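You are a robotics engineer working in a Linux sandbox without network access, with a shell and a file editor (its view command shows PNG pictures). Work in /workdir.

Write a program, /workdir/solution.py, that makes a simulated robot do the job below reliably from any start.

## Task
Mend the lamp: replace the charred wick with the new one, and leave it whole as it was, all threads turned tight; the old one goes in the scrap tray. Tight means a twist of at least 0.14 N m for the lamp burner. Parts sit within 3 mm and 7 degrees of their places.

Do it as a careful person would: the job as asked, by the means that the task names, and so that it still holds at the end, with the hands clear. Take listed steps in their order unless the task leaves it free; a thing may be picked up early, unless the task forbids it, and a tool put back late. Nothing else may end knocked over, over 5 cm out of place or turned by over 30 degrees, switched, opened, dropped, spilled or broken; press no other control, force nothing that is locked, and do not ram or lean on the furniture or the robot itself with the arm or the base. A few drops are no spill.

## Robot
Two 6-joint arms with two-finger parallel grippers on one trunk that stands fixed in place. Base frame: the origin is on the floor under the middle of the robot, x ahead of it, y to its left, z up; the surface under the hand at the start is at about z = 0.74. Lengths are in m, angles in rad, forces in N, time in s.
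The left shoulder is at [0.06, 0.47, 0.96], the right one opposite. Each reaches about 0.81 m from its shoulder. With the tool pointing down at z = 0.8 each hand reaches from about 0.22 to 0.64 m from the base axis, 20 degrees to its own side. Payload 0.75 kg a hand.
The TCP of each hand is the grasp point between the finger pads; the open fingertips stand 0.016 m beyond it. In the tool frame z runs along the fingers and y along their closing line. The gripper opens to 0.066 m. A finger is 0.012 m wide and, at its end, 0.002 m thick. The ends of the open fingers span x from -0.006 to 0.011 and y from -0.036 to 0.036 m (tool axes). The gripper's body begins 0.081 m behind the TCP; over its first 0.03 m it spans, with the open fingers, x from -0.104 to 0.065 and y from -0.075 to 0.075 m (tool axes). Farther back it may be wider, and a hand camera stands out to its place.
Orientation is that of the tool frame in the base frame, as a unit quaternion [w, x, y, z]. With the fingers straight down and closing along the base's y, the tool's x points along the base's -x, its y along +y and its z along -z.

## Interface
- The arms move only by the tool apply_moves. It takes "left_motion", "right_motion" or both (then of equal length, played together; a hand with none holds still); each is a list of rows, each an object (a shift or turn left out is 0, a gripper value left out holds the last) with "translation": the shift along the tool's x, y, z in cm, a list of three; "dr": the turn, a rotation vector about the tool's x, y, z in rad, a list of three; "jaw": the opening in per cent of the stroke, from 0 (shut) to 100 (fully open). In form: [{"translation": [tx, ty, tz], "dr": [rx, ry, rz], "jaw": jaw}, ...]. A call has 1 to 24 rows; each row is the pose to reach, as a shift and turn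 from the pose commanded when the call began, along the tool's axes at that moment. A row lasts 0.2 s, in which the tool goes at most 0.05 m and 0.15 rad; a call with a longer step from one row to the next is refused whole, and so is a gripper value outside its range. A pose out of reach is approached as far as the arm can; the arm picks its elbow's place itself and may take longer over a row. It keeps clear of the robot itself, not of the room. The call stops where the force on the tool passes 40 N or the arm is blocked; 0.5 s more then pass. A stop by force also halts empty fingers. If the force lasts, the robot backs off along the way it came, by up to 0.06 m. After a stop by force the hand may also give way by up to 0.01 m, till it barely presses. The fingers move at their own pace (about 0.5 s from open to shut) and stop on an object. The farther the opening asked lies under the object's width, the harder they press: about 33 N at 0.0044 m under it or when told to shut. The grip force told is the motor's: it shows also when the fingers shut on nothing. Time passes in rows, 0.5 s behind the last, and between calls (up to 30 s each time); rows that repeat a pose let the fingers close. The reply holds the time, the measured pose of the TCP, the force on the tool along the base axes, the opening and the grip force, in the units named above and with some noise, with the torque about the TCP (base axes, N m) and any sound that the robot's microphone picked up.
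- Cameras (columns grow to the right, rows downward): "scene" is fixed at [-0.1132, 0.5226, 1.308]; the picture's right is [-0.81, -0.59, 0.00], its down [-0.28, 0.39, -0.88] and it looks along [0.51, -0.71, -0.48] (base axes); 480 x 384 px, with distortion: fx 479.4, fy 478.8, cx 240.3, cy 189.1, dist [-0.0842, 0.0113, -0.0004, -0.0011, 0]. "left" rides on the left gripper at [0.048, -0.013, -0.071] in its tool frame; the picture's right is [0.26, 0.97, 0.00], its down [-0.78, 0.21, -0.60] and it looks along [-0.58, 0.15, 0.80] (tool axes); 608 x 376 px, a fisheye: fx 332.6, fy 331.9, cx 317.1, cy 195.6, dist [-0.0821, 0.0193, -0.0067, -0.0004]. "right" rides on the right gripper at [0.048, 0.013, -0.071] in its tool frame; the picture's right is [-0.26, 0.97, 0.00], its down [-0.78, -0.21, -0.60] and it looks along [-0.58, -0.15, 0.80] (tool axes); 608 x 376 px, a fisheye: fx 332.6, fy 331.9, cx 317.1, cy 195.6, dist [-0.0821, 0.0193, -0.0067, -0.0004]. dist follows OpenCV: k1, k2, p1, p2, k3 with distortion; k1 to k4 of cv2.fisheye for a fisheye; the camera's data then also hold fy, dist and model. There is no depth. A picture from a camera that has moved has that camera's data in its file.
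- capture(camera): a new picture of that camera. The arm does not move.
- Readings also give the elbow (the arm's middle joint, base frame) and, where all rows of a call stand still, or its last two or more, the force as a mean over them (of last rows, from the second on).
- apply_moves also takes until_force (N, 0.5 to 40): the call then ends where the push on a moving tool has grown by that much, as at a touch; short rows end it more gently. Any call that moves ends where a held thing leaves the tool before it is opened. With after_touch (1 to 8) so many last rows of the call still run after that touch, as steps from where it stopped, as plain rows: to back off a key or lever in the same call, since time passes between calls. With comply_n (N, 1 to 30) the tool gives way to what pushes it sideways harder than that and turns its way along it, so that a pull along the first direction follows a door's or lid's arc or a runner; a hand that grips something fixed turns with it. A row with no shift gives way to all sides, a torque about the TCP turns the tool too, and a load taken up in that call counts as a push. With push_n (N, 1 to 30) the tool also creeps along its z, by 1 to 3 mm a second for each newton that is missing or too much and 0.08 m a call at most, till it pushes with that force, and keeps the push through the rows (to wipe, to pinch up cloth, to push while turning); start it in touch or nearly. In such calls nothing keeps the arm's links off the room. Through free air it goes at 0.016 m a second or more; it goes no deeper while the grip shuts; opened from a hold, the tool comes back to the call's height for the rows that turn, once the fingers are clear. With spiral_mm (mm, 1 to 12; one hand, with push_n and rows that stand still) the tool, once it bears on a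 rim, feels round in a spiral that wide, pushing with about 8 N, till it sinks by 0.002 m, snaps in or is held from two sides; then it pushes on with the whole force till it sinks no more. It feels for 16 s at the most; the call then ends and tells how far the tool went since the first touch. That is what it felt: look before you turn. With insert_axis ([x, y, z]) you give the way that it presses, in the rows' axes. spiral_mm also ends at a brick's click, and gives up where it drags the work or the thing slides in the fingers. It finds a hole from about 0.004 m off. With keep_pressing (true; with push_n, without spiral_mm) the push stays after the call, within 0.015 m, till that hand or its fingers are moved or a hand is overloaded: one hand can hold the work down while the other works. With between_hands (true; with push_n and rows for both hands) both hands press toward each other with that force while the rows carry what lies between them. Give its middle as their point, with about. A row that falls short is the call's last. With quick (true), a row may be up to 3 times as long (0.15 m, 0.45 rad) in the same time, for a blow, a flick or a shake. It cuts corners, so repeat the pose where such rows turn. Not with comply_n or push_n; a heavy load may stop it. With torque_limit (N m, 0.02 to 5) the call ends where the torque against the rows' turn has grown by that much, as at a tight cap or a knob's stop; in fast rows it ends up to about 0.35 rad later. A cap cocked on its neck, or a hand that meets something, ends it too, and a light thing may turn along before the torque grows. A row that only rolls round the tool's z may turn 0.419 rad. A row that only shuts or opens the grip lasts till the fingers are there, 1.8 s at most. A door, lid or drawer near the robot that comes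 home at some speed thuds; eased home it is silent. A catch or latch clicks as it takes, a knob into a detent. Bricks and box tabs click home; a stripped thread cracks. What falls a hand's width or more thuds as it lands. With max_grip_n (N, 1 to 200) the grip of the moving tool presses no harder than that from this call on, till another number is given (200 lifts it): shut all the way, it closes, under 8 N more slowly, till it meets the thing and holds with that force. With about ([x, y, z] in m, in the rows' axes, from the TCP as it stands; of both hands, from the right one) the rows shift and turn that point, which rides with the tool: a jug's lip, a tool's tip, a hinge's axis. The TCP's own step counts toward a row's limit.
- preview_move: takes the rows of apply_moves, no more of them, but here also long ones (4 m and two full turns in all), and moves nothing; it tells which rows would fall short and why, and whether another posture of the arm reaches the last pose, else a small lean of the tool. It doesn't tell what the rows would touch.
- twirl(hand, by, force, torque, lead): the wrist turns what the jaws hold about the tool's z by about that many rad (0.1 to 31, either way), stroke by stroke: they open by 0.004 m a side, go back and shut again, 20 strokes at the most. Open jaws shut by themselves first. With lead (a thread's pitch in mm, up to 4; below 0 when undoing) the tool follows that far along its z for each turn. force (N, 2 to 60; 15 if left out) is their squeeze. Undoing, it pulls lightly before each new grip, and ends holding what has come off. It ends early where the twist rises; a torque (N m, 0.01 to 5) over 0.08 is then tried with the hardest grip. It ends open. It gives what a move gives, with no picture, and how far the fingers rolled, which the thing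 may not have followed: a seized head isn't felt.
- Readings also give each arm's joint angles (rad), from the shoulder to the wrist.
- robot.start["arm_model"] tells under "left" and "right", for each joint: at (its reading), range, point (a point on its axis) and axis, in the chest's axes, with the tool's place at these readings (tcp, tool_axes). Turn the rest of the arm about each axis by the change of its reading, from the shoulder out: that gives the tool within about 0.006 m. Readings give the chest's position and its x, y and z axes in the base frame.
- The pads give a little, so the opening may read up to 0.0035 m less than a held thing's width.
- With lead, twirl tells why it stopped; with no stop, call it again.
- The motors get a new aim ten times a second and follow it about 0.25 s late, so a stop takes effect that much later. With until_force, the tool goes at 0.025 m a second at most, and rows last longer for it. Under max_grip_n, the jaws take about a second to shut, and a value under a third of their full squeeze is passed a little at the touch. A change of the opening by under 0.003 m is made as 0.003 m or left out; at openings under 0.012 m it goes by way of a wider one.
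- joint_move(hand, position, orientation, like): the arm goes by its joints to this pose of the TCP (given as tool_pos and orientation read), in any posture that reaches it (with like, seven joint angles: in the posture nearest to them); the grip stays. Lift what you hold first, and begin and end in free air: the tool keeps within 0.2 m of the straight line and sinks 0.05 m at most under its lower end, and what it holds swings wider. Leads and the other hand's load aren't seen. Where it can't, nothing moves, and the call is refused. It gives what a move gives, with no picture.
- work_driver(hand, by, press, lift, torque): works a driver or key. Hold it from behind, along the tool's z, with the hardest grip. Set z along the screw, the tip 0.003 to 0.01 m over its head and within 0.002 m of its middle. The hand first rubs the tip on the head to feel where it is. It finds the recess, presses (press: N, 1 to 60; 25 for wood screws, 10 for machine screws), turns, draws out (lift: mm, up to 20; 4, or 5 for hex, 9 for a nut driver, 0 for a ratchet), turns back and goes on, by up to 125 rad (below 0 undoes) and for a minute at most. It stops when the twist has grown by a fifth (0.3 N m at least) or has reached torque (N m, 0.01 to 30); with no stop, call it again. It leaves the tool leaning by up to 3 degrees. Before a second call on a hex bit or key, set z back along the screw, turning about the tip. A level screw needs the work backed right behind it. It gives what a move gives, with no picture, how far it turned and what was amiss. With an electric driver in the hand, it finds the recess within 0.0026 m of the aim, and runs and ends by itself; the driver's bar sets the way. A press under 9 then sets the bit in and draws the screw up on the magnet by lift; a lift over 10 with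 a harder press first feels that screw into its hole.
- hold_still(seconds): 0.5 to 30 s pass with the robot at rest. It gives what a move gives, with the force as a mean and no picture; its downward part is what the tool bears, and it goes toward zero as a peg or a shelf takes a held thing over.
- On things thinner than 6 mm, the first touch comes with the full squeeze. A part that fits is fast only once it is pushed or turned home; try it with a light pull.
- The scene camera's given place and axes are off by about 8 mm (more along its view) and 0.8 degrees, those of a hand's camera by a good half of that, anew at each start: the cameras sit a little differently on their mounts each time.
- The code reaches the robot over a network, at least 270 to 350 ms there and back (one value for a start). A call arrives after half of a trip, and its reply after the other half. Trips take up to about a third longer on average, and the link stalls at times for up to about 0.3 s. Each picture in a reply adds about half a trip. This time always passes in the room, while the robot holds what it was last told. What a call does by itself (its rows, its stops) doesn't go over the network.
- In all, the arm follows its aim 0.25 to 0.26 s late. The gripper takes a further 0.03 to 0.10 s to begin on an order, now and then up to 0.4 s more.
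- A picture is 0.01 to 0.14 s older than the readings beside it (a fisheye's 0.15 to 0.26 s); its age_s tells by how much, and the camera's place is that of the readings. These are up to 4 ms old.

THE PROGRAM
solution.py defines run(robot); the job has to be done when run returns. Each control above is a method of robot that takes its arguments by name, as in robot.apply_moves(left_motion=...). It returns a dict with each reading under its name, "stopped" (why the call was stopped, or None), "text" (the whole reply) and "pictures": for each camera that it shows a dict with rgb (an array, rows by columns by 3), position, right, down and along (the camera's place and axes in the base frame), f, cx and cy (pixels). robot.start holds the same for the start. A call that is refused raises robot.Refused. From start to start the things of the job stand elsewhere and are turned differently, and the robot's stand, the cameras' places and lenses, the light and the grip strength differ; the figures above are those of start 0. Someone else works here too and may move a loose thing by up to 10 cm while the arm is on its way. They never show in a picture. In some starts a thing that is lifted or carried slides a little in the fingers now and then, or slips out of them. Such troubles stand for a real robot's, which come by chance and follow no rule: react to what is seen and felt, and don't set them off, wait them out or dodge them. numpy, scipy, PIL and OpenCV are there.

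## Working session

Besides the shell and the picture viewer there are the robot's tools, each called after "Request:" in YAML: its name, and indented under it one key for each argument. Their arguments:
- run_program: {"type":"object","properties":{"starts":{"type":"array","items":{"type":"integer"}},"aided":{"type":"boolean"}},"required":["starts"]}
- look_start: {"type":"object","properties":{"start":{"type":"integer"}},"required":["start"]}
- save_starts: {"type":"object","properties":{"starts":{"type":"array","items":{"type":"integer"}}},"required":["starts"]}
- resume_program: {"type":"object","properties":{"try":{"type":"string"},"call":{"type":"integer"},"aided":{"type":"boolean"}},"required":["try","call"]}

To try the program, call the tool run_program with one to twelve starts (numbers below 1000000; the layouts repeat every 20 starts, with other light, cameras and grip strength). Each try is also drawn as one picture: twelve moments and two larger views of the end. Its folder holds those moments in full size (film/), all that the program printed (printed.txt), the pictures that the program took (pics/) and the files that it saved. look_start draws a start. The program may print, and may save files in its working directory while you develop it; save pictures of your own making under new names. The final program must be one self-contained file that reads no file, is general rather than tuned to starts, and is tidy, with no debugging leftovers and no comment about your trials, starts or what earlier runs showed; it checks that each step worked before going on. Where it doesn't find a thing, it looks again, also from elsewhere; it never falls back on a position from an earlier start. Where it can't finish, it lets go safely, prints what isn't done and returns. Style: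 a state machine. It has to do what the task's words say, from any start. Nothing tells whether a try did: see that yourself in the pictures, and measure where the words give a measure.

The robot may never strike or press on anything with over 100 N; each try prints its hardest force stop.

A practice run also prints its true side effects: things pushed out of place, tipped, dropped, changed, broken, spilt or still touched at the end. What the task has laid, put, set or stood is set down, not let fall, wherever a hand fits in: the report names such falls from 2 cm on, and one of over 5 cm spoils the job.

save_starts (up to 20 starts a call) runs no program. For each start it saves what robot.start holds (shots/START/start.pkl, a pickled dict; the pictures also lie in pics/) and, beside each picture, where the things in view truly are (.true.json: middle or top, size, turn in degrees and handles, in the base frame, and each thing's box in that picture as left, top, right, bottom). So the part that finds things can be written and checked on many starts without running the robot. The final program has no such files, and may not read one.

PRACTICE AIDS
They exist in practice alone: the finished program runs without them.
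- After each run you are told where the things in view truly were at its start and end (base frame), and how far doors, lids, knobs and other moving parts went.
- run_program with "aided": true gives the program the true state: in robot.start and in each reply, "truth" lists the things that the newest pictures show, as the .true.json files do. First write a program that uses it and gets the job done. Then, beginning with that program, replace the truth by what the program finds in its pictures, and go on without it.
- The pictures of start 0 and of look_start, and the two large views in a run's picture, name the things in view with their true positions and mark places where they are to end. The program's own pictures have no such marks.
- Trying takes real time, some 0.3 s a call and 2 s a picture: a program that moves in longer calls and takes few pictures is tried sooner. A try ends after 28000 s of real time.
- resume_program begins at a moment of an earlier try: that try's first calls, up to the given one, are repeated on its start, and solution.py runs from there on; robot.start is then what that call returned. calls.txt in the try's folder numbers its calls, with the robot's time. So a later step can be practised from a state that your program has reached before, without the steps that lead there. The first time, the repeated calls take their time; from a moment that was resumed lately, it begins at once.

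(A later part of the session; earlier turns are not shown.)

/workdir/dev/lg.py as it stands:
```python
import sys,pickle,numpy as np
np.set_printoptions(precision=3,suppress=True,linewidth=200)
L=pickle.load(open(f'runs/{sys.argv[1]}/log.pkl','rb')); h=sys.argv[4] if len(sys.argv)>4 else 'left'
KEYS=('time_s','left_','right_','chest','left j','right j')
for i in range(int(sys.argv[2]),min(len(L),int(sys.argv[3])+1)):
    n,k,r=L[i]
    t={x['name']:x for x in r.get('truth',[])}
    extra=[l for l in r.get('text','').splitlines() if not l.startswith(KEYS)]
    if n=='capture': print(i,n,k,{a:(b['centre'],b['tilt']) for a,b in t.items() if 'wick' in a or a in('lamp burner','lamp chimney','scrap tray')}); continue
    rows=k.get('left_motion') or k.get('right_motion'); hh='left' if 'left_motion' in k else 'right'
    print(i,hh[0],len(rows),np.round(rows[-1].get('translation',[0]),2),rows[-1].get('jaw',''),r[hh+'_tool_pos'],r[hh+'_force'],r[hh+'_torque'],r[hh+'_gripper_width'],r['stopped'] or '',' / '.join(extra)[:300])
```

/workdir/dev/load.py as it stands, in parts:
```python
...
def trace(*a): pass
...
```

Request:
run_program:
  starts: [16,1,8,15]
  aided: true

```text
start 16: the program ran to its end; ended at 569 s after 333 calls; force stops 0; side effects: none; picture: runs/016_start16/film.png
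truly, at the start (base frame, m): new wick middle [0.369, -0.185, 0.756], turned -35.0 degrees; lamp chimney middle [0.36, 0.07, 0.872], turned -90.0 degrees; lamp shade middle [0.36, 0.07, 0.88], turned -90.0 degrees; lamp scrap top [0.331, -0.078, 0.744], turned 72.0 degrees; paraffin lamp foot middle [0.36, 0.07, 0.786], turned -90.0 degrees; scrap tray middle [0.331, -0.078, 0.751], turned 72.0 degrees; leaflet middle [0.623, 0.038, 0.873], turned -99.0 degrees
truly, at the end (base frame, m): new wick middle [0.361, 0.071, 0.818], turned -17.0 degrees; lamp chimney middle [0.36, 0.071, 0.872], turned -90.0 degrees; lamp shade middle [0.36, 0.071, 0.88], turned -90.0 degrees; lamp burner middle [0.36, 0.07, 0.81], turned -180.0 degrees; charred wick middle [0.343, -0.087, 0.76], turned -99.0 degrees; lamp scrap top [0.333, -0.079, 0.744], turned 73.0 degrees; mould side middle [0.39, -0.419, 0.773], turned 180.0 degrees; mould side middle [0.39, -0.463, 0.773], turned 180.0 degrees; long divider middle [0.39, -0.509, 0.77], turned 0.0 degrees; clamping frame middle [0.302, -0.68, 0.757], turned -90.0 degrees; mould base middle [0.47, -0.68, 0.748], turned -90.0 degrees; paraffin lamp foot middle [0.36, 0.07, 0.786], turned -90.0 degrees; scrap tray middle [0.333, -0.079, 0.751], turned 73.0 degrees
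The lamp is mended.

start 1: the program ran to its end; ended at 605 s after 384 calls; force stops 0; side effects: none; picture: runs/016_start1/film.png
truly, at the start (base frame, m): new wick middle [0.36, -0.101, 0.756], turned -155.0 degrees; lamp chimney middle [0.36, 0.07, 0.872], turned -90.0 degrees; lamp shade middle [0.36, 0.07, 0.88], turned -90.0 degrees; lamp burner middle [0.36, 0.07, 0.81], turned -90.0 degrees; lamp scrap top [0.46, -0.27, 0.744], turned -90.0 degrees; scrap tray middle [0.46, -0.27, 0.751], turned -90.0 degrees; mould side middle [0.39, -0.418, 0.773], turned 180.0 degrees; paraffin lamp foot middle [0.36, 0.07, 0.786], turned -90.0 degrees; mould side middle [0.39, -0.462, 0.773], turned 180.0 degrees; leaflet middle [0.687, -0.076, 0.873], turned -91.0 degrees; long divider middle [0.39, -0.509, 0.77], turned 0.0 degrees
truly, at the end (base frame, m): new wick middle [0.36, 0.07, 0.818], turned -146.0 degrees; lamp chimney middle [0.36, 0.071, 0.872], turned -89.0 degrees; lamp shade middle [0.36, 0.071, 0.88], turned -89.0 degrees; lamp burner middle [0.36, 0.07, 0.81], turned -179.0 degrees; charred wick middle [0.466, -0.265, 0.76], turned -123.0 degrees; lamp scrap top [0.46, -0.27, 0.744], turned -90.0 degrees; mould side middle [0.39, -0.418, 0.773], turned 180.0 degrees; mould side middle [0.39, -0.462, 0.773], turned 180.0 degrees; long divider middle [0.39, -0.509, 0.77], turned 0.0 degrees; scrap tray middle [0.46, -0.27, 0.751], turned -90.0 degrees; clamping frame middle [0.302, -0.68, 0.757], turned -90.0 degrees; mould base middle [0.47, -0.68, 0.748], turned -90.0 degrees; paraffin lamp foot middle [0.36, 0.07, 0.786], turned -90.0 degrees
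The lamp is mended.

start 8: the program ran to its end; ended at 668 s after 406 calls; force stops 0; side effects: none; picture: runs/016_start8/film.png
truly, at the start (base frame, m): new wick middle [0.338, -0.182, 0.756], turned 62.0 degrees; lamp chimney middle [0.46, 0.17, 0.872], turned -90.0 degrees; lamp shade middle [0.46, 0.17, 0.88], turned -90.0 degrees; lamp burner middle [0.46, 0.17, 0.81], turned -90.0 degrees; lamp scrap top [0.488, -0.045, 0.744], turned 68.0 degrees; scrap tray middle [0.488, -0.045, 0.751], turned 68.0 degrees; mould side middle [0.49, -0.318, 0.773], turned 180.0 degrees; paraffin lamp foot middle [0.46, 0.17, 0.786], turned -90.0 degrees; mould side middle [0.49, -0.362, 0.773], turned 180.0 degrees; long divider middle [0.49, -0.409, 0.77], turned 0.0 degrees
truly, at the end (base frame, m): new wick middle [0.46, 0.171, 0.818], turned 98.0 degrees; lamp chimney middle [0.46, 0.171, 0.872], turned -89.0 degrees; lamp shade middle [0.46, 0.171, 0.88], turned -89.0 degrees; lamp burner middle [0.46, 0.17, 0.81], turned -117.0 degrees; charred wick middle [0.504, -0.046, 0.76], turned -156.0 degrees; lamp scrap top [0.492, -0.047, 0.744], turned 68.0 degrees; mould side middle [0.49, -0.362, 0.773], turned 180.0 degrees; long divider middle [0.49, -0.409, 0.77], turned 0.0 degrees; mould side middle [0.49, -0.318, 0.773], turned 180.0 degrees; clamping frame middle [0.402, -0.58, 0.757], turned -90.0 degrees; paraffin lamp foot middle [0.46, 0.17, 0.786], turned -90.0 degrees; mould base middle [0.57, -0.58, 0.748], turned -90.0 degrees
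The lamp is mended.

start 15: the program ran to its end; ended at 909 s after 570 calls; force stops 0; side effects: none; picture: runs/016_start15/film.png
truly, at the start (base frame, m): new wick middle [0.563, -0.164, 0.756], turned -4.0 degrees; lamp chimney middle [0.51, 0.12, 0.872], turned -90.0 degrees; lamp shade middle [0.51, 0.12, 0.88], turned -90.0 degrees; lamp burner middle [0.51, 0.12, 0.81], turned -90.0 degrees; lamp scrap top [0.432, -0.111, 0.744], turned 171.0 degrees; scrap tray middle [0.432, -0.111, 0.751], turned 171.0 degrees; paraffin lamp foot middle [0.51, 0.12, 0.786], turned -90.0 degrees; mould side middle [0.54, -0.368, 0.773], turned 180.0 degrees
truly, at the end (base frame, m): lamp chimney middle [0.511, 0.122, 0.872], turned -90.0 degrees; lamp shade middle [0.511, 0.122, 0.88], turned -95.0 degrees; lamp burner middle [0.51, 0.121, 0.81], turned -163.0 degrees; charred wick middle [0.441, -0.115, 0.76], turned -150.0 degrees; lamp scrap top [0.433, -0.11, 0.744], turned 171.0 degrees; mould side middle [0.54, -0.412, 0.773], turned 180.0 degrees; mould side middle [0.54, -0.368, 0.773], turned 180.0 degrees; long divider middle [0.54, -0.459, 0.77], turned 0.0 degrees; clamping frame middle [0.452, -0.63, 0.757], turned -90.0 degrees; scrap tray middle [0.433, -0.11, 0.751], turned 171.0 degrees; paraffin lamp foot middle [0.51, 0.121, 0.786], turned -89.0 degrees
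take_off_chimney: the fingers missed the chimney
take_off_chimney: the fingers missed the chimney
take_off_chimney: the fingers missed the chimney
take_off_chimney: the fingers missed the chimney
take_off_chimney: the fingers missed the chimney
take_off_chimney: the fingers missed the chimney
scrap_old_wick: the old wick is not where it was
fit_new_wick: the fingers missed the new wick
The lamp is mended.
```

```bash
cd /workdir && cat > dev/tr.sh <<'EOF'
#!/bin/bash
# tr.sh RUN pattern [width]
grep -E "$2" runs/$1/trace.txt | sed 's/np.float64//g; s/array//g; s/  */ /g' | cut -c1-${3:-170}
EOF
chmod +x dev/tr.sh; dev/tr.sh 016_start15 "closed|TROUBLE|pick|not seen|tray|put down" 150 | head -70
```

```text
0 0 tray l 0.755 err [-23.29 -8. ] yaw 120.0 171.0
0 0 tray r 0.987 err [11.29 -6.86] yaw 165.103 171.0
4 15 tray r 0.962 err [6.14 0.29] yaw 165.103 171.0
7 22 tray r 0.99 err [ 7.29 -3.71] yaw 172.552 171.0
11 33 tray l 0.962 err [ 2.14 -3.71] yaw 172.552 171.0
18 48 pick chimney left least pitch 0.16 turn [-0.1 -0.13 0. ]
24 57 closed chimney 0.041 [-0.8 1.88 -5.16] lift 1.2 foot [510. 120. 740.] y-90.0 t0 | old [0. 0. 0.] t0 | bur [0. 0. 0.] t0 y-90.0 | chi [0. 0. 0.] 
24 57 TROUBLE foot [510. 120. 740.] y-90.0 t0 | old [0. 0. 0.] t0 | bur [0. 0. 0.] t0 y-90.0 | chi [0. 0. 0.] t0 | sha [1. 0. 0.] t0 foot [510. 120. 7
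31 67 pick chimney left least pitch 0.14 turn [-0.09 -0.11 0. ]
37 77 closed chimney 0.041 [ 0.28 1.36 -5.32] lift 1.6 foot [510. 120. 740.] y-90.0 t0 | old [0. 0. 0.] t0 | bur [0. 0. 0.] t0 y-90.0 | chi [0. 1. 0.]
37 77 TROUBLE foot [510. 120. 740.] y-90.0 t0 | old [0. 0. 0.] t0 | bur [0. 0. 0.] t0 y-90.0 | chi [0. 1. 0.] t0 | sha [0. 2. 0.] t0 foot [510. 120. 7
44 86 pick chimney left least pitch 0.14 turn [-0.09 -0.11 0. ]
54 101 closed chimney 0.041 [ 0.63 0.77 -5.08] lift 3.3 foot [510. 120. 740.] y-90.0 t0 | old [0. 0. 0.] t0 | bur [0. 0. 0.] t0 y-90.0 | chi [0. 1. 0.
54 101 TROUBLE foot [510. 120. 740.] y-90.0 t0 | old [0. 0. 0.] t0 | bur [0. 0. 0.] t0 y-90.0 | chi [0. 1. 0.] t0 | sha [0. 1. 0.] t0 foot [510. 120. 
61 110 pick chimney left least pitch 0.14 turn [-0.09 -0.11 0. ]
77 134 closed chimney 0.041 [-0.08 1.34 -5.81] lift 3.9 foot [510. 120. 740.] y-90.0 t0 | old [0. 0. 0.] t0 | bur [0. 0. 0.] t0 y-90.0 | chi [0. 1. 0.
77 134 TROUBLE foot [510. 120. 740.] y-90.0 t0 | old [0. 0. 0.] t0 | bur [0. 0. 0.] t0 y-90.0 | chi [0. 1. 0.] t0 | sha [0. 2. 0.] t0 foot [510. 120. 
84 143 pick chimney left least pitch 0.14 turn [-0.09 -0.11 0. ]
102 171 closed chimney 0.041 [-1.67 2.05 -5.64] lift -1.1 foot [510. 120. 740.] y-90.0 t0 | old [0. 0. 0.] t0 | bur [0. 0. 0.] t0 y-90.0 | chi [0. 1. 
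102 171 TROUBLE foot [510. 120. 740.] y-90.0 t0 | old [0. 0. 0.] t0 | bur [0. 0. 0.] t0 y-90.0 | chi [0. 1. 0.] t0 | sha [-1. 2. 0.] t0 foot [510. 120
109 180 pick chimney left least pitch 0.14 turn [-0.09 -0.11 -0. ]
117 193 closed chimney 0.041 [ 0.09 1.16 -6.08] lift 3.3 foot [510. 120. 740.] y-90.0 t0 | old [0. 0. 0.] t0 | bur [0. 0. 0.] t0 y-90.0 | chi [0. 1. 0
117 193 TROUBLE foot [510. 120. 740.] y-90.0 t0 | old [0. 0. 0.] t0 | bur [0. 0. 0.] t0 y-90.0 | chi [0. 1. 0.] t0 | sha [0. 2. 0.] t0 foot [510. 120.
124 202 pick chimney left least pitch 0.14 turn [-0.09 -0.11 0. ]
136 220 closed chimney 0.034 [-1.51 1.81 -3.37] lift 2.3 foot [510. 120. 740.] y-90.0 t0 | old [0. 0. 0.] t0 | bur [0. 0. 0.] t0 y-90.0 | chi [0. 1. 0
139 223 put down chimney [0.43 0.26 0.74] yaw 0.0
167 264 closed burner 0.051 [-0.91 0.44 -2.53] lift 0.6 foot [510. 120. 740.] y-90.0 t0 | old [0. 0. 0.] t0 | bur [0. 0. 0.] t0 y-90.0
196 311 closed burner 0.051 [-0.28 1. -2.12] lift 1.0 foot [510. 121. 740.] y-89.0 t0 | old [0. 0. 0.] t0 | bur [0. 0. 2.] t0 y-162.0
207 332 closed burner 0.05 [ 0.83 0.87 -3.01] lift 3.7 foot [510. 121. 740.] y-89.0 t0 | old [0. 0. 0.] t0 | bur [0. 0. 3.] t0 y125.0
228 367 closed burner 0.05 [ 0.79 0.42 -0.22] lift 5.4 foot [510. 121. 740.] y-89.0 t0 | old [0. 0. 0.] t0 | bur [0. 0. 4.] t0 y52.0
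233 374 put down burner [0.39 0.07 0.74] yaw 0.0
247 394 pick old wick left least pitch 0.25 turn [-0.15 -0.2 -0. ]
255 407 closed old wick 0.02 [-0.42 1.53 -2.88] lift 2.4 foot [510. 121. 740.] y-89.0 t0 | old [0. 1. 0.] t0
259 411 put down old wick [ 0.38 -0.01 0.74] yaw -0.4
273 440 not seen old wick 0.023
273 440 TROUBLE foot [510. 121. 740.] y-89.0 t0 foot [510. 121. 740.] t0 | old wick [445. -14. 740.] t0 | new wick [ 563. -164. 740.] t0 | burner [390
283 457 pick old wick right least pitch 0.08 turn [ 0.06 -0.05 0. ]
305 489 closed old wick 0.02 [ 1.24 -0.52 -0.68] lift 3.7 foot [510. 121. 740.] y-89.0 t0
310 496 tray r 0.969 err [ 9.29 -0.57] yaw 172.552 171.0
310 496 put down old wick [ 0.44 -0.11 0.74] yaw 0.0
323 516 tray r 0.95 err [ 5.14 -1.57] yaw 172.552 171.0
327 522 pick new wick right least pitch 0.25 turn [ 0.13 -0.21 0. ]
335 535 closed new wick 0.026 [-0.55 -1.32 -4.24] lift 2.3 foot [510. 121. 740.] y-89.0 t0
335 535 TROUBLE foot [510. 121. 740.] y-89.0 t0 foot [510. 121. 740.] t0 | old wick [ 441. -115. 744.] t0 | new wick [ 563. -165. 740.] t0 | burner [3
342 545 pick new wick right least pitch 0.25 turn [ 0.13 -0.21 0. ]
356 566 closed new wick 0.019 [ 0.16 -1.33 -0.94] lift 4.1 foot [510. 121. 740.] y-89.0 t0
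358 568 put down new wick [ 0.38 -0.01 0.74] yaw 0.4
375 600 pick new wick left least pitch 0.02 turn [-0.02 -0.01 0. ]
381 610 closed new wick 0.02 [ 0.46 2.32 -3.09] lift 3.5 foot [510. 121. 740.] y-89.0 t0
410 650 pick burner left least pitch 0.02 turn [-0.02 -0.01 -0. ]
418 663 closed burner 0.05 [-0.09 1.99 -0.7 ] lift 6.0 foot [510. 121. 740.] y-89.0 t0 | new [0. 1. 0.] t0
466 730 closed burner 0.05 [ 0.45 -0.09 0.42] lift 4.7 foot [510. 121. 740.] y-89.0 t0 | new [0. 1. 0.] t0 | bur [0. 0. 4.] t0 y-162.0
488 770 closed burner 0.05 [ 0.43 -0.32 -0.45] lift 5.4 foot [510. 121. 740.] y-89.0 t0 | new [0. 1. 0.] t0 | bur [0. 0. 3.] t0 y-60.0
510 809 closed burner 0.05 [ 0.24 0.13 -0.58] lift 2.2 foot [510. 121. 740.] y-89.0 t0 | new [0. 1. 0.] t0 | bur [0. 0. 1.] t0 y41.0
530 845 pick chimney left least pitch 0.16 turn [-0.08 -0.14 -0. ]
538 858 closed chimney 0.034 [-0.5 1.4 -1.68] lift 4.4 foot [510. 121. 740.] y-89.0 t0 | new [0. 1. 0.] t0 | bur [0. 0. 0.] t0 y-163.0
570 909 END foot [510. 121. 740.] y-89.0 t0 | new [0. 1. 0.] t0 | bur [0. 0. 0.] t0 y-163.0 | chi [1. 1. 0.] t0 | sha [1. 1. 0.] t0 foot [510. 121. 74
```

```bash
cd /workdir && for s in 16 8; do echo == $s; awk '/STATE scrap/,/STATE fit_new/' runs/016_start$s/trace.txt | grep -v settle | sed 's/np.float64//g; s/array//g; s/  */ /g; s/foot \[.*//' | cut -c1-170 | tail -22; done
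```

```text
== 16
114 204 STATE scrap_old_wick
118 210 seen l foot 0.354 733 moved [1.03 0.54] res [ 0.1 -0.11 -0.07] [-0.26 0.33] err [-3.54 6.1 ] mark 5
118 210 pick old wick left least pitch 0.14 turn [-0.11 -0.08 -0. ]
124 218 seen l foot 0.371 611 moved [ 0.14 -0.26] res [ 0.1 -0.18 -0.06] [-0.2 0.29] err [-3.39 5.85] mark 5
124 218 hover miss [-0.27 -0.32 -0.9 ] [-0.21 -0.17 -0.14]
126 223 closed old wick 0.02 [ 0.5 0.13 -2.22] lift 5.5 
128 224 in hand old wick ((0.34), ([ 3.03, 0.07, 21.72]), ([-8.29, 0.03]), 'moved', ([-0.12, 0.49, 0.17])) w 0.02
128 224 left behind ((0.4289195203784258), ([ 0.1 , -0.11, -0.32]))
129 227 lifted old wick 
130 227 in hand old wick ((0.37), ([ 2.97, 0.13, 21.81]), ([-8.34, 0. ]), 'moved', ([-0.05, 0.06, 0.09])) w 0.02
133 233 in hand old wick ((0.46), ([ 2.93, 0.1 , 21.74]), ([-8.15, 0.08]), 'moved', ([-0.04, -0.03, -0.07])) w 0.02
133 233 tray l 0.823 err [ 8.29 -4.14] yaw 67.448 72.0
133 233 put down old wick [ 0.34 -0.08 0.74] yaw 0.0
135 237 in hand old wick ((0.42), ([ 2.99, 0.15, 21.73]), ([-8.23, -0.02]), 'moved', ([ 0.06, 0.06, -0.01])) w 0.02
137 241 lower 5.0 height 7.452 off [ 3.35 -0.65 1.45] lift 2.4 
138 242 lower 3.0 height 5.571 off [ 3.15 -0.35 2.57] lift 2.6 
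142 246 seen l old wick 0.404 245 moved [0.34 0.68] res [ 0.05 -0.09 -0.37] [ 0.13 -0.06] err [-0.06 5.09] mark 6
145 251 tray l 0.909 err [6.29 6. ] yaw 74.897 73.0
145 251 STATE fit_new_wick
== 8
141 242 in hand old wick ((0.55), ([ 2.83, 0.03, 22.19]), ([-14.02, 0.33]), 'moved', ([-0.04, 0.01, -0. ])) w 0.02
143 246 lower 5.0 height 3.588 off [ 3.12 -0.34 1.59] lift 2.4 
144 247 lower 3.0 height 0.319 off [ 3.4 -1.17 1.31] lift 3.5 
145 248 lower 3.0 height 0.246 off [ 4.04 -2.77 4.21] lift 6.4 
149 252 seen l old wick 0.576 237 moved [-0.31 0.29] res [ 0. -0.04 -0.1 ] [0.03 0.01] err [ 2.01 -2.69] mark 6
155 268 seen r old wick 0.583 184 moved [0.49 0.89] res [-0.03 0.05 -0.02] [ 0.15 -0. ] err [ 2.5 -1.8] mark 6
155 268 pick old wick right least pitch 0.12 turn [ 0.1 -0.06 -0. ]
159 274 seen r old wick 0.619 245 moved [0.5 0.22] res [-0.02 0.02 0.07] [ 0.01 -0.01] err [ 3. -1.58] mark 6
159 274 hover miss [ 0.4 -0.13 0.31] [-0.13 0.08 -0. ]
161 279 closed old wick 0.021 [ 0.22 -2.07 -2.63] lift 3.8 
162 280 lifted old wick 
163 280 in hand old wick ((0.39), ([ 1.07, 0.01, 21.08]), ([-6.34, -0.12]), 'moved', ([ 0.25, -1.3 , -0.34])) w 0.02
166 286 in hand old wick ((0.49), ([ 1.07, -0.03, 21.12]), ([-6.41, -0.13]), 'moved', ([ 0.01, -0.04, 0.05])) w 0.02
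166 286 tray r 0.96 err [14.43 -2.29] yaw 75.103 68.0
166 286 put down old wick [ 0.5 -0.05 0.74] yaw 0.0
168 289 in hand old wick ((0.48), ([ 1.08, -0.05, 21.13]), ([-6.43, -0.07]), 'moved', ([ 0. , -0.03, 0. ])) w 0.02
170 293 lower 5.0 height 5.054 off [-0.05 -1.34 -0.93] lift 2.4 
171 294 lower 3.0 height 4.128 off [ 0.35 -0.95 1.14] lift 4.2 
172 295 lower 3.0 height 3.791 off [2.09 0.47 3.79] lift 6.7 
176 299 seen r old wick 0.569 243 moved [ 2.45 -1.75] res [-0. -0.02 0.05] [-0.07 0.04] err [ 2.98 -2.46] mark 7
179 305 tray r 0.945 err [12.43 -3.43] yaw 74.897 68.0
179 305 STATE fit_new_wick
```

```bash
cd /workdir && for s in 16 1 8 15; do echo == $s; awk '/STATE tighten/,/STATE fit_chim/' runs/016_start$s/trace.txt | grep -E "turn|snug|idle" | sed 's/foot \[[^]]*\]//; s/| new[^|]*|//; s/stopped in row/ST/; s/(left hand).*measured one//; s/  */ /g' | awk '{ $1="";$2=""; print }' | cut -c1-110 | awk '/snug/||/ST/||/idle/{print;next} {printf "%s ", $5}' | cut -c1-200 | tail -24; done
```

```text
== 16
  idle twist 0.057
-0.145 -0.089 -0.094 -0.188 -0.17 -0.194 -0.109 -0.087 -0.049 -0.054   idle twist 0.123
-0.098 -0.094 -0.116 -0.173 -0.098 -0.168 -0.147 -0.176 -0.179 -0.065   idle twist 0.09
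-0.105 -0.06 -0.163 -0.079 -0.344   snug -0.02 -0.018 twist -0.349 y-90.0 t0 bur [0. 0. 0.] t0 y-174.0
  snug -0.06 -0.018 twist -0.44 y-90.0 t0 bur [0. 0. 0.] t0 y-176.0
  snug -0.1 -0.013 twist -0.4 y-90.0 t0 bur [0. 0. 0.] t0 y-179.0
  snug -0.14 -0.023 twist -0.56 y-90.0 t0 bur [0. 0. 0.] t0 y-180.0
== 1
  idle twist 0.115
-0.155 -0.111 -0.183 -0.151 -0.159 -0.111 -0.178 -0.18 -0.159 -0.159   idle twist 0.065
-0.165 -0.158 -0.186 -0.121 -0.178 -0.156 -0.189 -0.127 -0.157 -0.126   idle twist 0.095
-0.134 -0.168 -0.161 -0.112 -0.333   snug -0.024 -0.022 twist -0.374 y-90.0 t0 bur [0. 0. 0.] t0 y-173.0
  snug -0.064 -0.02 twist -0.357 y-90.0 t0 bur [0. 0. 0.] t0 y-176.0
  snug -0.104 -0.022 twist -0.332 y-90.0 t0 bur [0. 0. 0.] t0 y-178.0
  snug -0.144 -0.029 twist -0.631 y-90.0 t0 bur [0. 0. 0.] t0 y-179.0
== 8
  idle twist 0.084
-0.067 -0.132 -0.17 -0.184 -0.178 -0.203 -0.179 -0.159 -0.151   idle twist 0.127
-0.227 -0.149 -0.138 -0.128 -0.194 -0.143 -0.121 -0.199 -0.138   idle twist 0.125
-0.193 -0.175 -0.152 -0.16 -0.19 -0.218 -0.364   snug -1.102 -0.008 twist -0.413 y-90.0 t0 bur [0. 0. 0.] t0 y-108.0
  snug -1.142 -0.005 twist -0.345 y-90.0 t0 bur [0. 0. 0.] t0 y-110.0
  snug -1.182 -0.005 twist -0.397 y-90.0 t0 bur [0. 0. 0.] t0 y-112.0
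  snug -1.222 -0.005 twist -0.387 y-90.0 t0 bur [0. 0. 0.] t0 y-115.0
  snug -1.262 -0.007 twist -0.424 y-90.0 t0 bur [0. 0. 0.] t0 y-117.0
  snug -1.302 -0.01 twist -0.478 y-90.0 t0 bur [0. 0. 0.] t0 y-117.0
== 15
  idle twist 0.123
-0.151 -0.135 -0.143 -0.153 -0.19 -0.151 -0.131 -0.144 -0.127   idle twist 0.124
-0.145 -0.173 -0.126 -0.189 -0.149 -0.187 -0.147 -0.134 -0.143   idle twist 0.103
-0.135 -0.216 -0.161 -0.171 -0.161 -0.155 -0.359   snug -1.078 -0.003 twist -0.404 y-89.0 t0 bur [0. 0. 0.] t0 y-161.0
  snug -1.118 -0.008 twist -0.367 y-89.0 t0 bur [0. 0. 0.] t0 y-163.0
  snug -1.158 -0.009 twist -0.367 y-89.0 t0 bur [0. 0. 0.] t0 y-163.0
  snug -1.198 0.002 twist -0.247 y-89.0 t0 bur [0. 0. 0.] t0 y-163.0
  snug -1.238 -0.011 twist -0.514 y-89.0 t0 bur [0. 0. 0.] t0 y-163.0
```

```bash
cd /workdir && python3 dev/lg.py 016_start15 19 25 | cut -c1-120; for s in 16 1 8 15; do echo == $s; awk '/ insert /{p=1} p{print} /seated/{p=0}' runs/016_start$s/trace.txt | grep -E "insert|lower|seated" | sed 's/foot \[[^]]*\]//; s/  */ /g' | cut -c1-150 ; done | head -90; for s in 16 1 8 15; do grep -c settle runs/016_start$s/trace.txt; done
```

```text
19 l 5 [-4.2   0.56  0.06]  [0.5011, 0.1042, 0.9797] [-14.4, 10.6, -3.7] [0.02, -0.07, -0.01] 0.0659  
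20 l 1 [0. 0. 0.]  [0.5014, 0.104, 0.9797] [-14.1, 11.0, -4.3] [0.02, -0.06, -0.01] 0.0659  
21 l 3 [0.64 1.77 1.25]  [0.51, 0.1186, 0.9581] [12.7, -10.6, 2.1] [0.05, 0.12, 0.02] 0.0659  
22 capture {'camera': 'left'} {'new wick': ([0.563, -0.164, 0.756], 0), 'lamp chimney': ([0.51, 0.12, 0.872], 0), 'lamp 
23 l 5 [ 0.96 -0.18  5.08]  [0.51, 0.1201, 0.9192] [2.7, -2.3, 3.6] [0.03, 0.13, -0.01] 0.0659  
24 l 1 [0] 0.0 [0.5095, 0.1207, 0.9162] [-1.7, 0.9, 1.2] [-0.12, -0.04, 0.0] 0.0407  
25 l 1 [-0.03  0.01 -0.2 ]  [0.5086, 0.1211, 0.9161] [-9.9, 7.3, -1.6] [-0.19, -0.04, 0.01] 0.0407  
== 16
187 320 insert new wick yaw 0.0 y-90.0 t0 | new [ 0. 1. 36.] t0
188 323 lower 10.0 height 89.459 off [0.27 0.26 2.24] lift 6.8 y-90.0 t0 | new [ 0. 1. 28.] t0
189 325 lower 24.0 height 64.128 off [ 0.17 -0.27 0.91] lift 3.4 y-90.0 t0 | new [0. 0. 3.] t0
190 326 lower 3.0 height 61.077 off [ 0.16 -0.4 0.86] lift 4.8 y-90.0 t0 | new [0. 0. 0.] t0
191 327 lower 3.0 height 61.02 off [0.66 0.09 3.8 ] lift 7.1 y-90.0 t0 | new [1. 1. 0.] t0
195 331 seated new wick y-90.0 t0 | new [1. 0. 0.] t0
222 378 insert burner yaw 0.0 y-90.0 t0 | new [1. 0. 0.] t0 | bur [-1. 1. 33.] t0 y-178.0
223 380 lower 10.0 height 77.08 off [0.51 0.1 0.01] lift 1.4 y-90.0 t0 | new [0. 1. 0.] t0 | bur [ 0. 1. 23.] t1 y-178.0
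224 382 lower 19.0 height 57.536 off [ 0.47 -0.51 -0.53] lift 3.3 y-90.0 t0 | new [0. 1. 0.] t0 | bur [0. 0. 4.] t0 y-178.0
225 383 lower 3.0 height 57.467 off [ 0.54 -0.49 2.4 ] lift 7.9 y-90.0 t0 | new [0. 1. 0.] t0 | bur [0. 0. 4.] t0 y-178.0
226 384 lower 3.0 height 57.11 off [ 0.76 -0.57 5.04] lift 9.9 y-90.0 t0 | new [0. 1. 0.] t0 | bur [0. 0. 4.] t0 y-178.0
230 388 seated burner y-90.0 t0 | new [0. 1. 0.] t0 | bur [0. 0. 4.] t0 y-178.0
321 548 insert chimney yaw 0.0 y-90.0 t0 | new [1. 1. 0.] t0 | bur [0. 0. 0.] t0 y-180.0 | chi [ 0. 1. 19.] t0 | sha [ 0. 0. 19.] t0
322 551 lower 10.0 height 77.923 off [0.32 0.12 0.1 ] lift 2.0 y-90.0 t0 | new [1. 1. 0.] t0 | bur [0. 0. 0.] t0 y-180.0 | chi [0. 1. 9.] t0 | sha [0.
323 552 lower 7.0 height 71.247 off [0.11 0.2 0.43] lift 1.2 y-90.0 t0 | new [1. 1. 0.] t0 | bur [0. 0. 0.] t0 y-180.0 | chi [0. 1. 2.] t0 | sha [0. 1
324 553 lower 3.0 height 69.147 off [0.46 0.41 1.33] lift 4.5 y-90.0 t0 | new [1. 1. 0.] t0 | bur [0. 0. 0.] t0 y-180.0 | chi [0. 1. 0.] t0 | sha [0. 
325 554 lower 3.0 height 69.072 off [ 0.89 -0.03 4.25] lift 9.7 y-90.0 t0 | new [1. 1. 0.] t0 | bur [0. 0. 0.] t0 y-180.0 | chi [1. 1. 0.] t0 | sha [0
329 558 seated chimney y-90.0 t0 | new [1. 1. 0.] t0 | bur [0. 0. 0.] t0 y-180.0 | chi [0. 1. 0.] t0 | sha [0. 1. 0.] t0
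== 1
212 336 insert new wick yaw 0.0 y-90.0 t0 | new [ 0. 0. 34.] t0
213 338 lower 10.0 height 87.3 off [ 0.18 -0.45 0.36] lift 3.4 y-90.0 t0 | new [ 0. -1. 25.] t0
214 340 lower 24.0 height 64.835 off [ 0.4 -0.97 1.89] lift 3.9 y-90.0 t0 | new [ 0. -1. 2.] t1
215 341 lower 3.0 height 62.317 off [ 0.49 -0.9 2.37] lift 5.7 y-90.0 t0 | new [ 0. -1. 0.] t1
216 342 lower 3.0 height 62.245 off [ 0.75 -0.65 5.3 ] lift 7.0 y-90.0 t0 | new [ 0. -1. 0.] t0
220 346 seated new wick y-90.0 t0 | new [ 0. -1. 0.] t0
274 426 insert burner yaw 0.0 y-90.0 t0 | new [ 0. -1. 0.] t0 | bur [ 0. -1. 32.] t0 y-178.0
275 428 lower 10.0 height 77.977 off [0.11 0.29 0.79] lift 2.9 y-90.0 t0 | new [ 0. -1. 0.] t0 | bur [ 0. 0. 24.] t0 y-178.0
276 430 lower 19.0 height 57.827 off [ 0.1 0.38 -0.36] lift 4.7 y-90.0 t0 | new [ 0. -1. 0.] t0 | bur [0. 0. 4.] t0 y-178.0
277 430 lower 3.0 height 57.758 off [0.17 0.4 2.58] lift 8.6 y-90.0 t0 | new [ 0. -1. 0.] t0 | bur [0. 0. 4.] t0 y-178.0
281 434 seated burner y-90.0 t0 | new [ 0. -1. 0.] t0 | bur [0. 0. 4.] t0 y-178.0
372 586 insert chimney yaw 0.0 y-90.0 t0 | new [0. 0. 0.] t0 | bur [0. 0. 0.] t0 y-179.0 | chi [ 0. 1. 19.] t0 | sha [ 0. 1. 19.] t0
373 588 lower 10.0 height 77.643 off [ 1.05 0.35 -0.35] lift 1.3 y-90.0 t0 | new [0. 0. 0.] t0 | bur [0. 0. 0.] t0 y-179.0 | chi [1. 1. 8.] t0 | sha [
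374 589 lower 7.0 height 70.005 off [ 0.79 1.04 -0.99] lift 1.9 y-90.0 t0 | new [0. 0. 0.] t0 | bur [0. 0. 0.] t0 y-179.0 | chi [0. 1. 1.] t0 | sha [0
375 590 lower 3.0 height 69.342 off [0.88 0.74 1.34] lift 4.8 y-90.0 t0 | new [0. 0. 0.] t0 | bur [0. 0. 0.] t0 y-179.0 | chi [0. 1. 0.] t0 | sha [0. 
376 591 lower 3.0 height 69.399 off [1.48 0.17 4.39] lift 9.3 y-90.0 t0 | new [0. 0. 0.] t0 | bur [0. 0. 0.] t0 y-179.0 | chi [1. 1. 0.] t0 | sha [1. 
380 595 seated chimney y-90.0 t0 | new [0. 0. 0.] t0 | bur [0. 0. 0.] t0 y-179.0 | chi [0. 1. 0.] t0 | sha [0. 1. 0.] t0
== 8
248 411 insert new wick yaw 0.0 y-90.0 t0 | new [-1. 1. 34.] t0
249 413 lower 10.0 height 87.375 off [-0.08 0.52 0.28] lift 2.4 y-90.0 t0 | new [ 0. 1. 25.] t0
250 415 lower 24.0 height 63.807 off [0.14 0.99 0.71] lift 3.8 y-90.0 t0 | new [0. 1. 1.] t0
251 416 lower 3.0 height 62.449 off [0.24 0.81 2.36] lift 7.0 y-90.0 t0 | new [0. 1. 0.] t0
252 418 lower 3.0 height 61.876 off [0.78 0.59 4.77] lift 12.6 y-90.0 t0 | new [0. 1. 0.] t0
256 421 seated new wick y-90.0 t0 | new [0. 1. 0.] t0
285 464 insert burner yaw 0.0 y-90.0 t0 | new [0. 1. 0.] t0 | bur [-1. 1. 32.] t1 y-115.0
286 467 lower 10.0 height 77.848 off [0.11 0.33 0.64] lift 2.9 y-90.0 t0 | new [0. 1. 0.] t0 | bur [-1. 1. 24.] t1 y-115.0
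287 468 lower 19.0 height 59.201 off [ 1.36 -0.19 1. ] lift 2.2 y-90.0 t0 | new [0. 1. 0.] t0 | bur [0. 0. 5.] t1 y-115.0
288 469 lower 3.0 height 57.809 off [ 1.03 -0.03 2.6 ] lift 7.3 y-90.0 t0 | new [0. 1. 0.] t0 | bur [0. 0. 4.] t0 y-116.0
292 473 seated burner y-90.0 t0 | new [0. 1. 0.] t0 | bur [0. 0. 4.] t0 y-116.0
394 648 insert chimney yaw 0.0 y-90.0 t0 | new [0. 1. 0.] t0 | bur [0. 0. 0.] t0 y-117.0 | chi [-1. 1. 19.] t0 | sha [-1. 1. 19.] t0
395 650 lower 10.0 height 78.846 off [-0.02 0.11 0.72] lift 1.6 y-90.0 t0 | new [0. 1. 0.] t0 | bur [0. 0. 0.] t0 y-117.0 | chi [ 0. 1. 10.] t0 | sha 
396 651 lower 7.0 height 72.884 off [ 0.55 -0.15 1.75] lift 1.2 y-90.0 t0 | new [0. 1. 0.] t0 | bur [0. 0. 0.] t0 y-117.0 | chi [0. 1. 4.] t0 | sha [0
397 652 lower 3.0 height 69.627 off [ 0.67 -0.17 1.5 ] lift 3.4 y-90.0 t0 | new [0. 1. 0.] t0 | bur [0. 0. 0.] t0 y-117.0 | chi [0. 1. 0.] t0 | sha [0
398 654 lower 3.0 height 69.656 off [ 1.44 -0.6 4.52] lift 9.3 y-90.0 t0 | new [0. 1. 0.] t0 | bur [0. 0. 0.] t0 y-117.0 | chi [1. 0. 0.] t0 | sha [0.
402 658 seated chimney y-90.0 t0 | new [0. 1. 0.] t0 | bur [0. 0. 0.] t0 y-117.0 | chi [0. 1. 0.] t0 | sha [0. 1. 0.] t0
== 15
398 634 insert new wick yaw 0.0 y-89.0 t0 | new [-1. 1. 35.] t1
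399 636 lower 10.0 height 87.27 off [0.02 0.25 0.26] lift 3.1 y-89.0 t0 | new [ 0. 1. 25.] t1
400 638 lower 24.0 height 64.626 off [0.37 0.43 1.6 ] lift 3.0 y-89.0 t0 | new [0. 1. 2.] t1
401 639 lower 3.0 height 62.196 off [0.08 0.58 2.18] lift 4.1 y-89.0 t0 | new [0. 1. 0.] t0
402 640 lower 3.0 height 62.193 off [0.03 0.68 5.18] lift 7.3 y-89.0 t0 | new [0. 1. 0.] t0
406 644 seated new wick y-89.0 t0 | new [0. 1. 0.] t0
444 698 insert burner yaw 0.0 y-89.0 t0 | new [0. 1. 0.] t0 | bur [-1. 1. 32.] t1 y-163.0
445 701 lower 10.0 height 77.491 off [0.57 0.1 0.53] lift 1.6 y-89.0 t0 | new [0. 1. 0.] t0 | bur [ 0. 0. 23.] t1 y-163.0
446 702 lower 19.0 height 59.298 off [0.54 0.11 1.33] lift 2.5 y-89.0 t0 | new [0. 1. 0.] t0 | bur [0. 0. 5.] t1 y-163.0
447 704 lower 3.0 height 57.761 off [ 0.66 -0.01 2.8 ] lift 5.3 y-89.0 t0 | new [0. 1. 0.] t0 | bur [0. 0. 4.] t0 y-163.0
451 708 seated burner y-89.0 t0 | new [0. 1. 0.] t0 | bur [0. 0. 4.] t0 y-163.0
558 888 insert chimney yaw 0.0 y-89.0 t0 | new [0. 1. 0.] t0 | bur [0. 0. 0.] t0 y-163.0 | chi [ 0. 1. 17.] t0 | sha [ 0. 1. 17.] t0
559 890 lower 10.0 height 77.694 off [ 0.99 0.7 -0.29] lift 2.2 y-89.0 t0 | new [0. 1. 0.] t0 | bur [0. 0. 0.] t0 y-163.0 | chi [1. 1. 9.] t0 | sha [1
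560 892 lower 7.0 height 72.399 off [1.16 0.68 1.41] lift 1.4 y-89.0 t0 | new [0. 1. 0.] t0 | bur [0. 0. 0.] t0 y-163.0 | chi [1. 1. 3.] t0 | sha [1. 
561 893 lower 3.0 height 69.497 off [0.72 0.76 1.51] lift 5.4 y-89.0 t0 | new [0. 1. 0.] t0 | bur [0. 0. 0.] t0 y-163.0 | chi [0. 1. 0.] t0 | sha [1. 
562 894 lower 3.0 height 69.563 off [1.83 0.22 4.57] lift 8.2 y-89.0 t0 | new [0. 1. 0.] t0 | bur [0. 0. 0.] t0 y-163.0 | chi [1. 0. 0.] t0 | sha [1. 
566 898 seated chimney y-89.0 t0 | new [0. 1. 0.] t0 | bur [0. 0. 0.] t0 y-163.0 | chi [1. 1. 0.] t0 | sha [1. 1. 0.] t0
38
63
53
92
```

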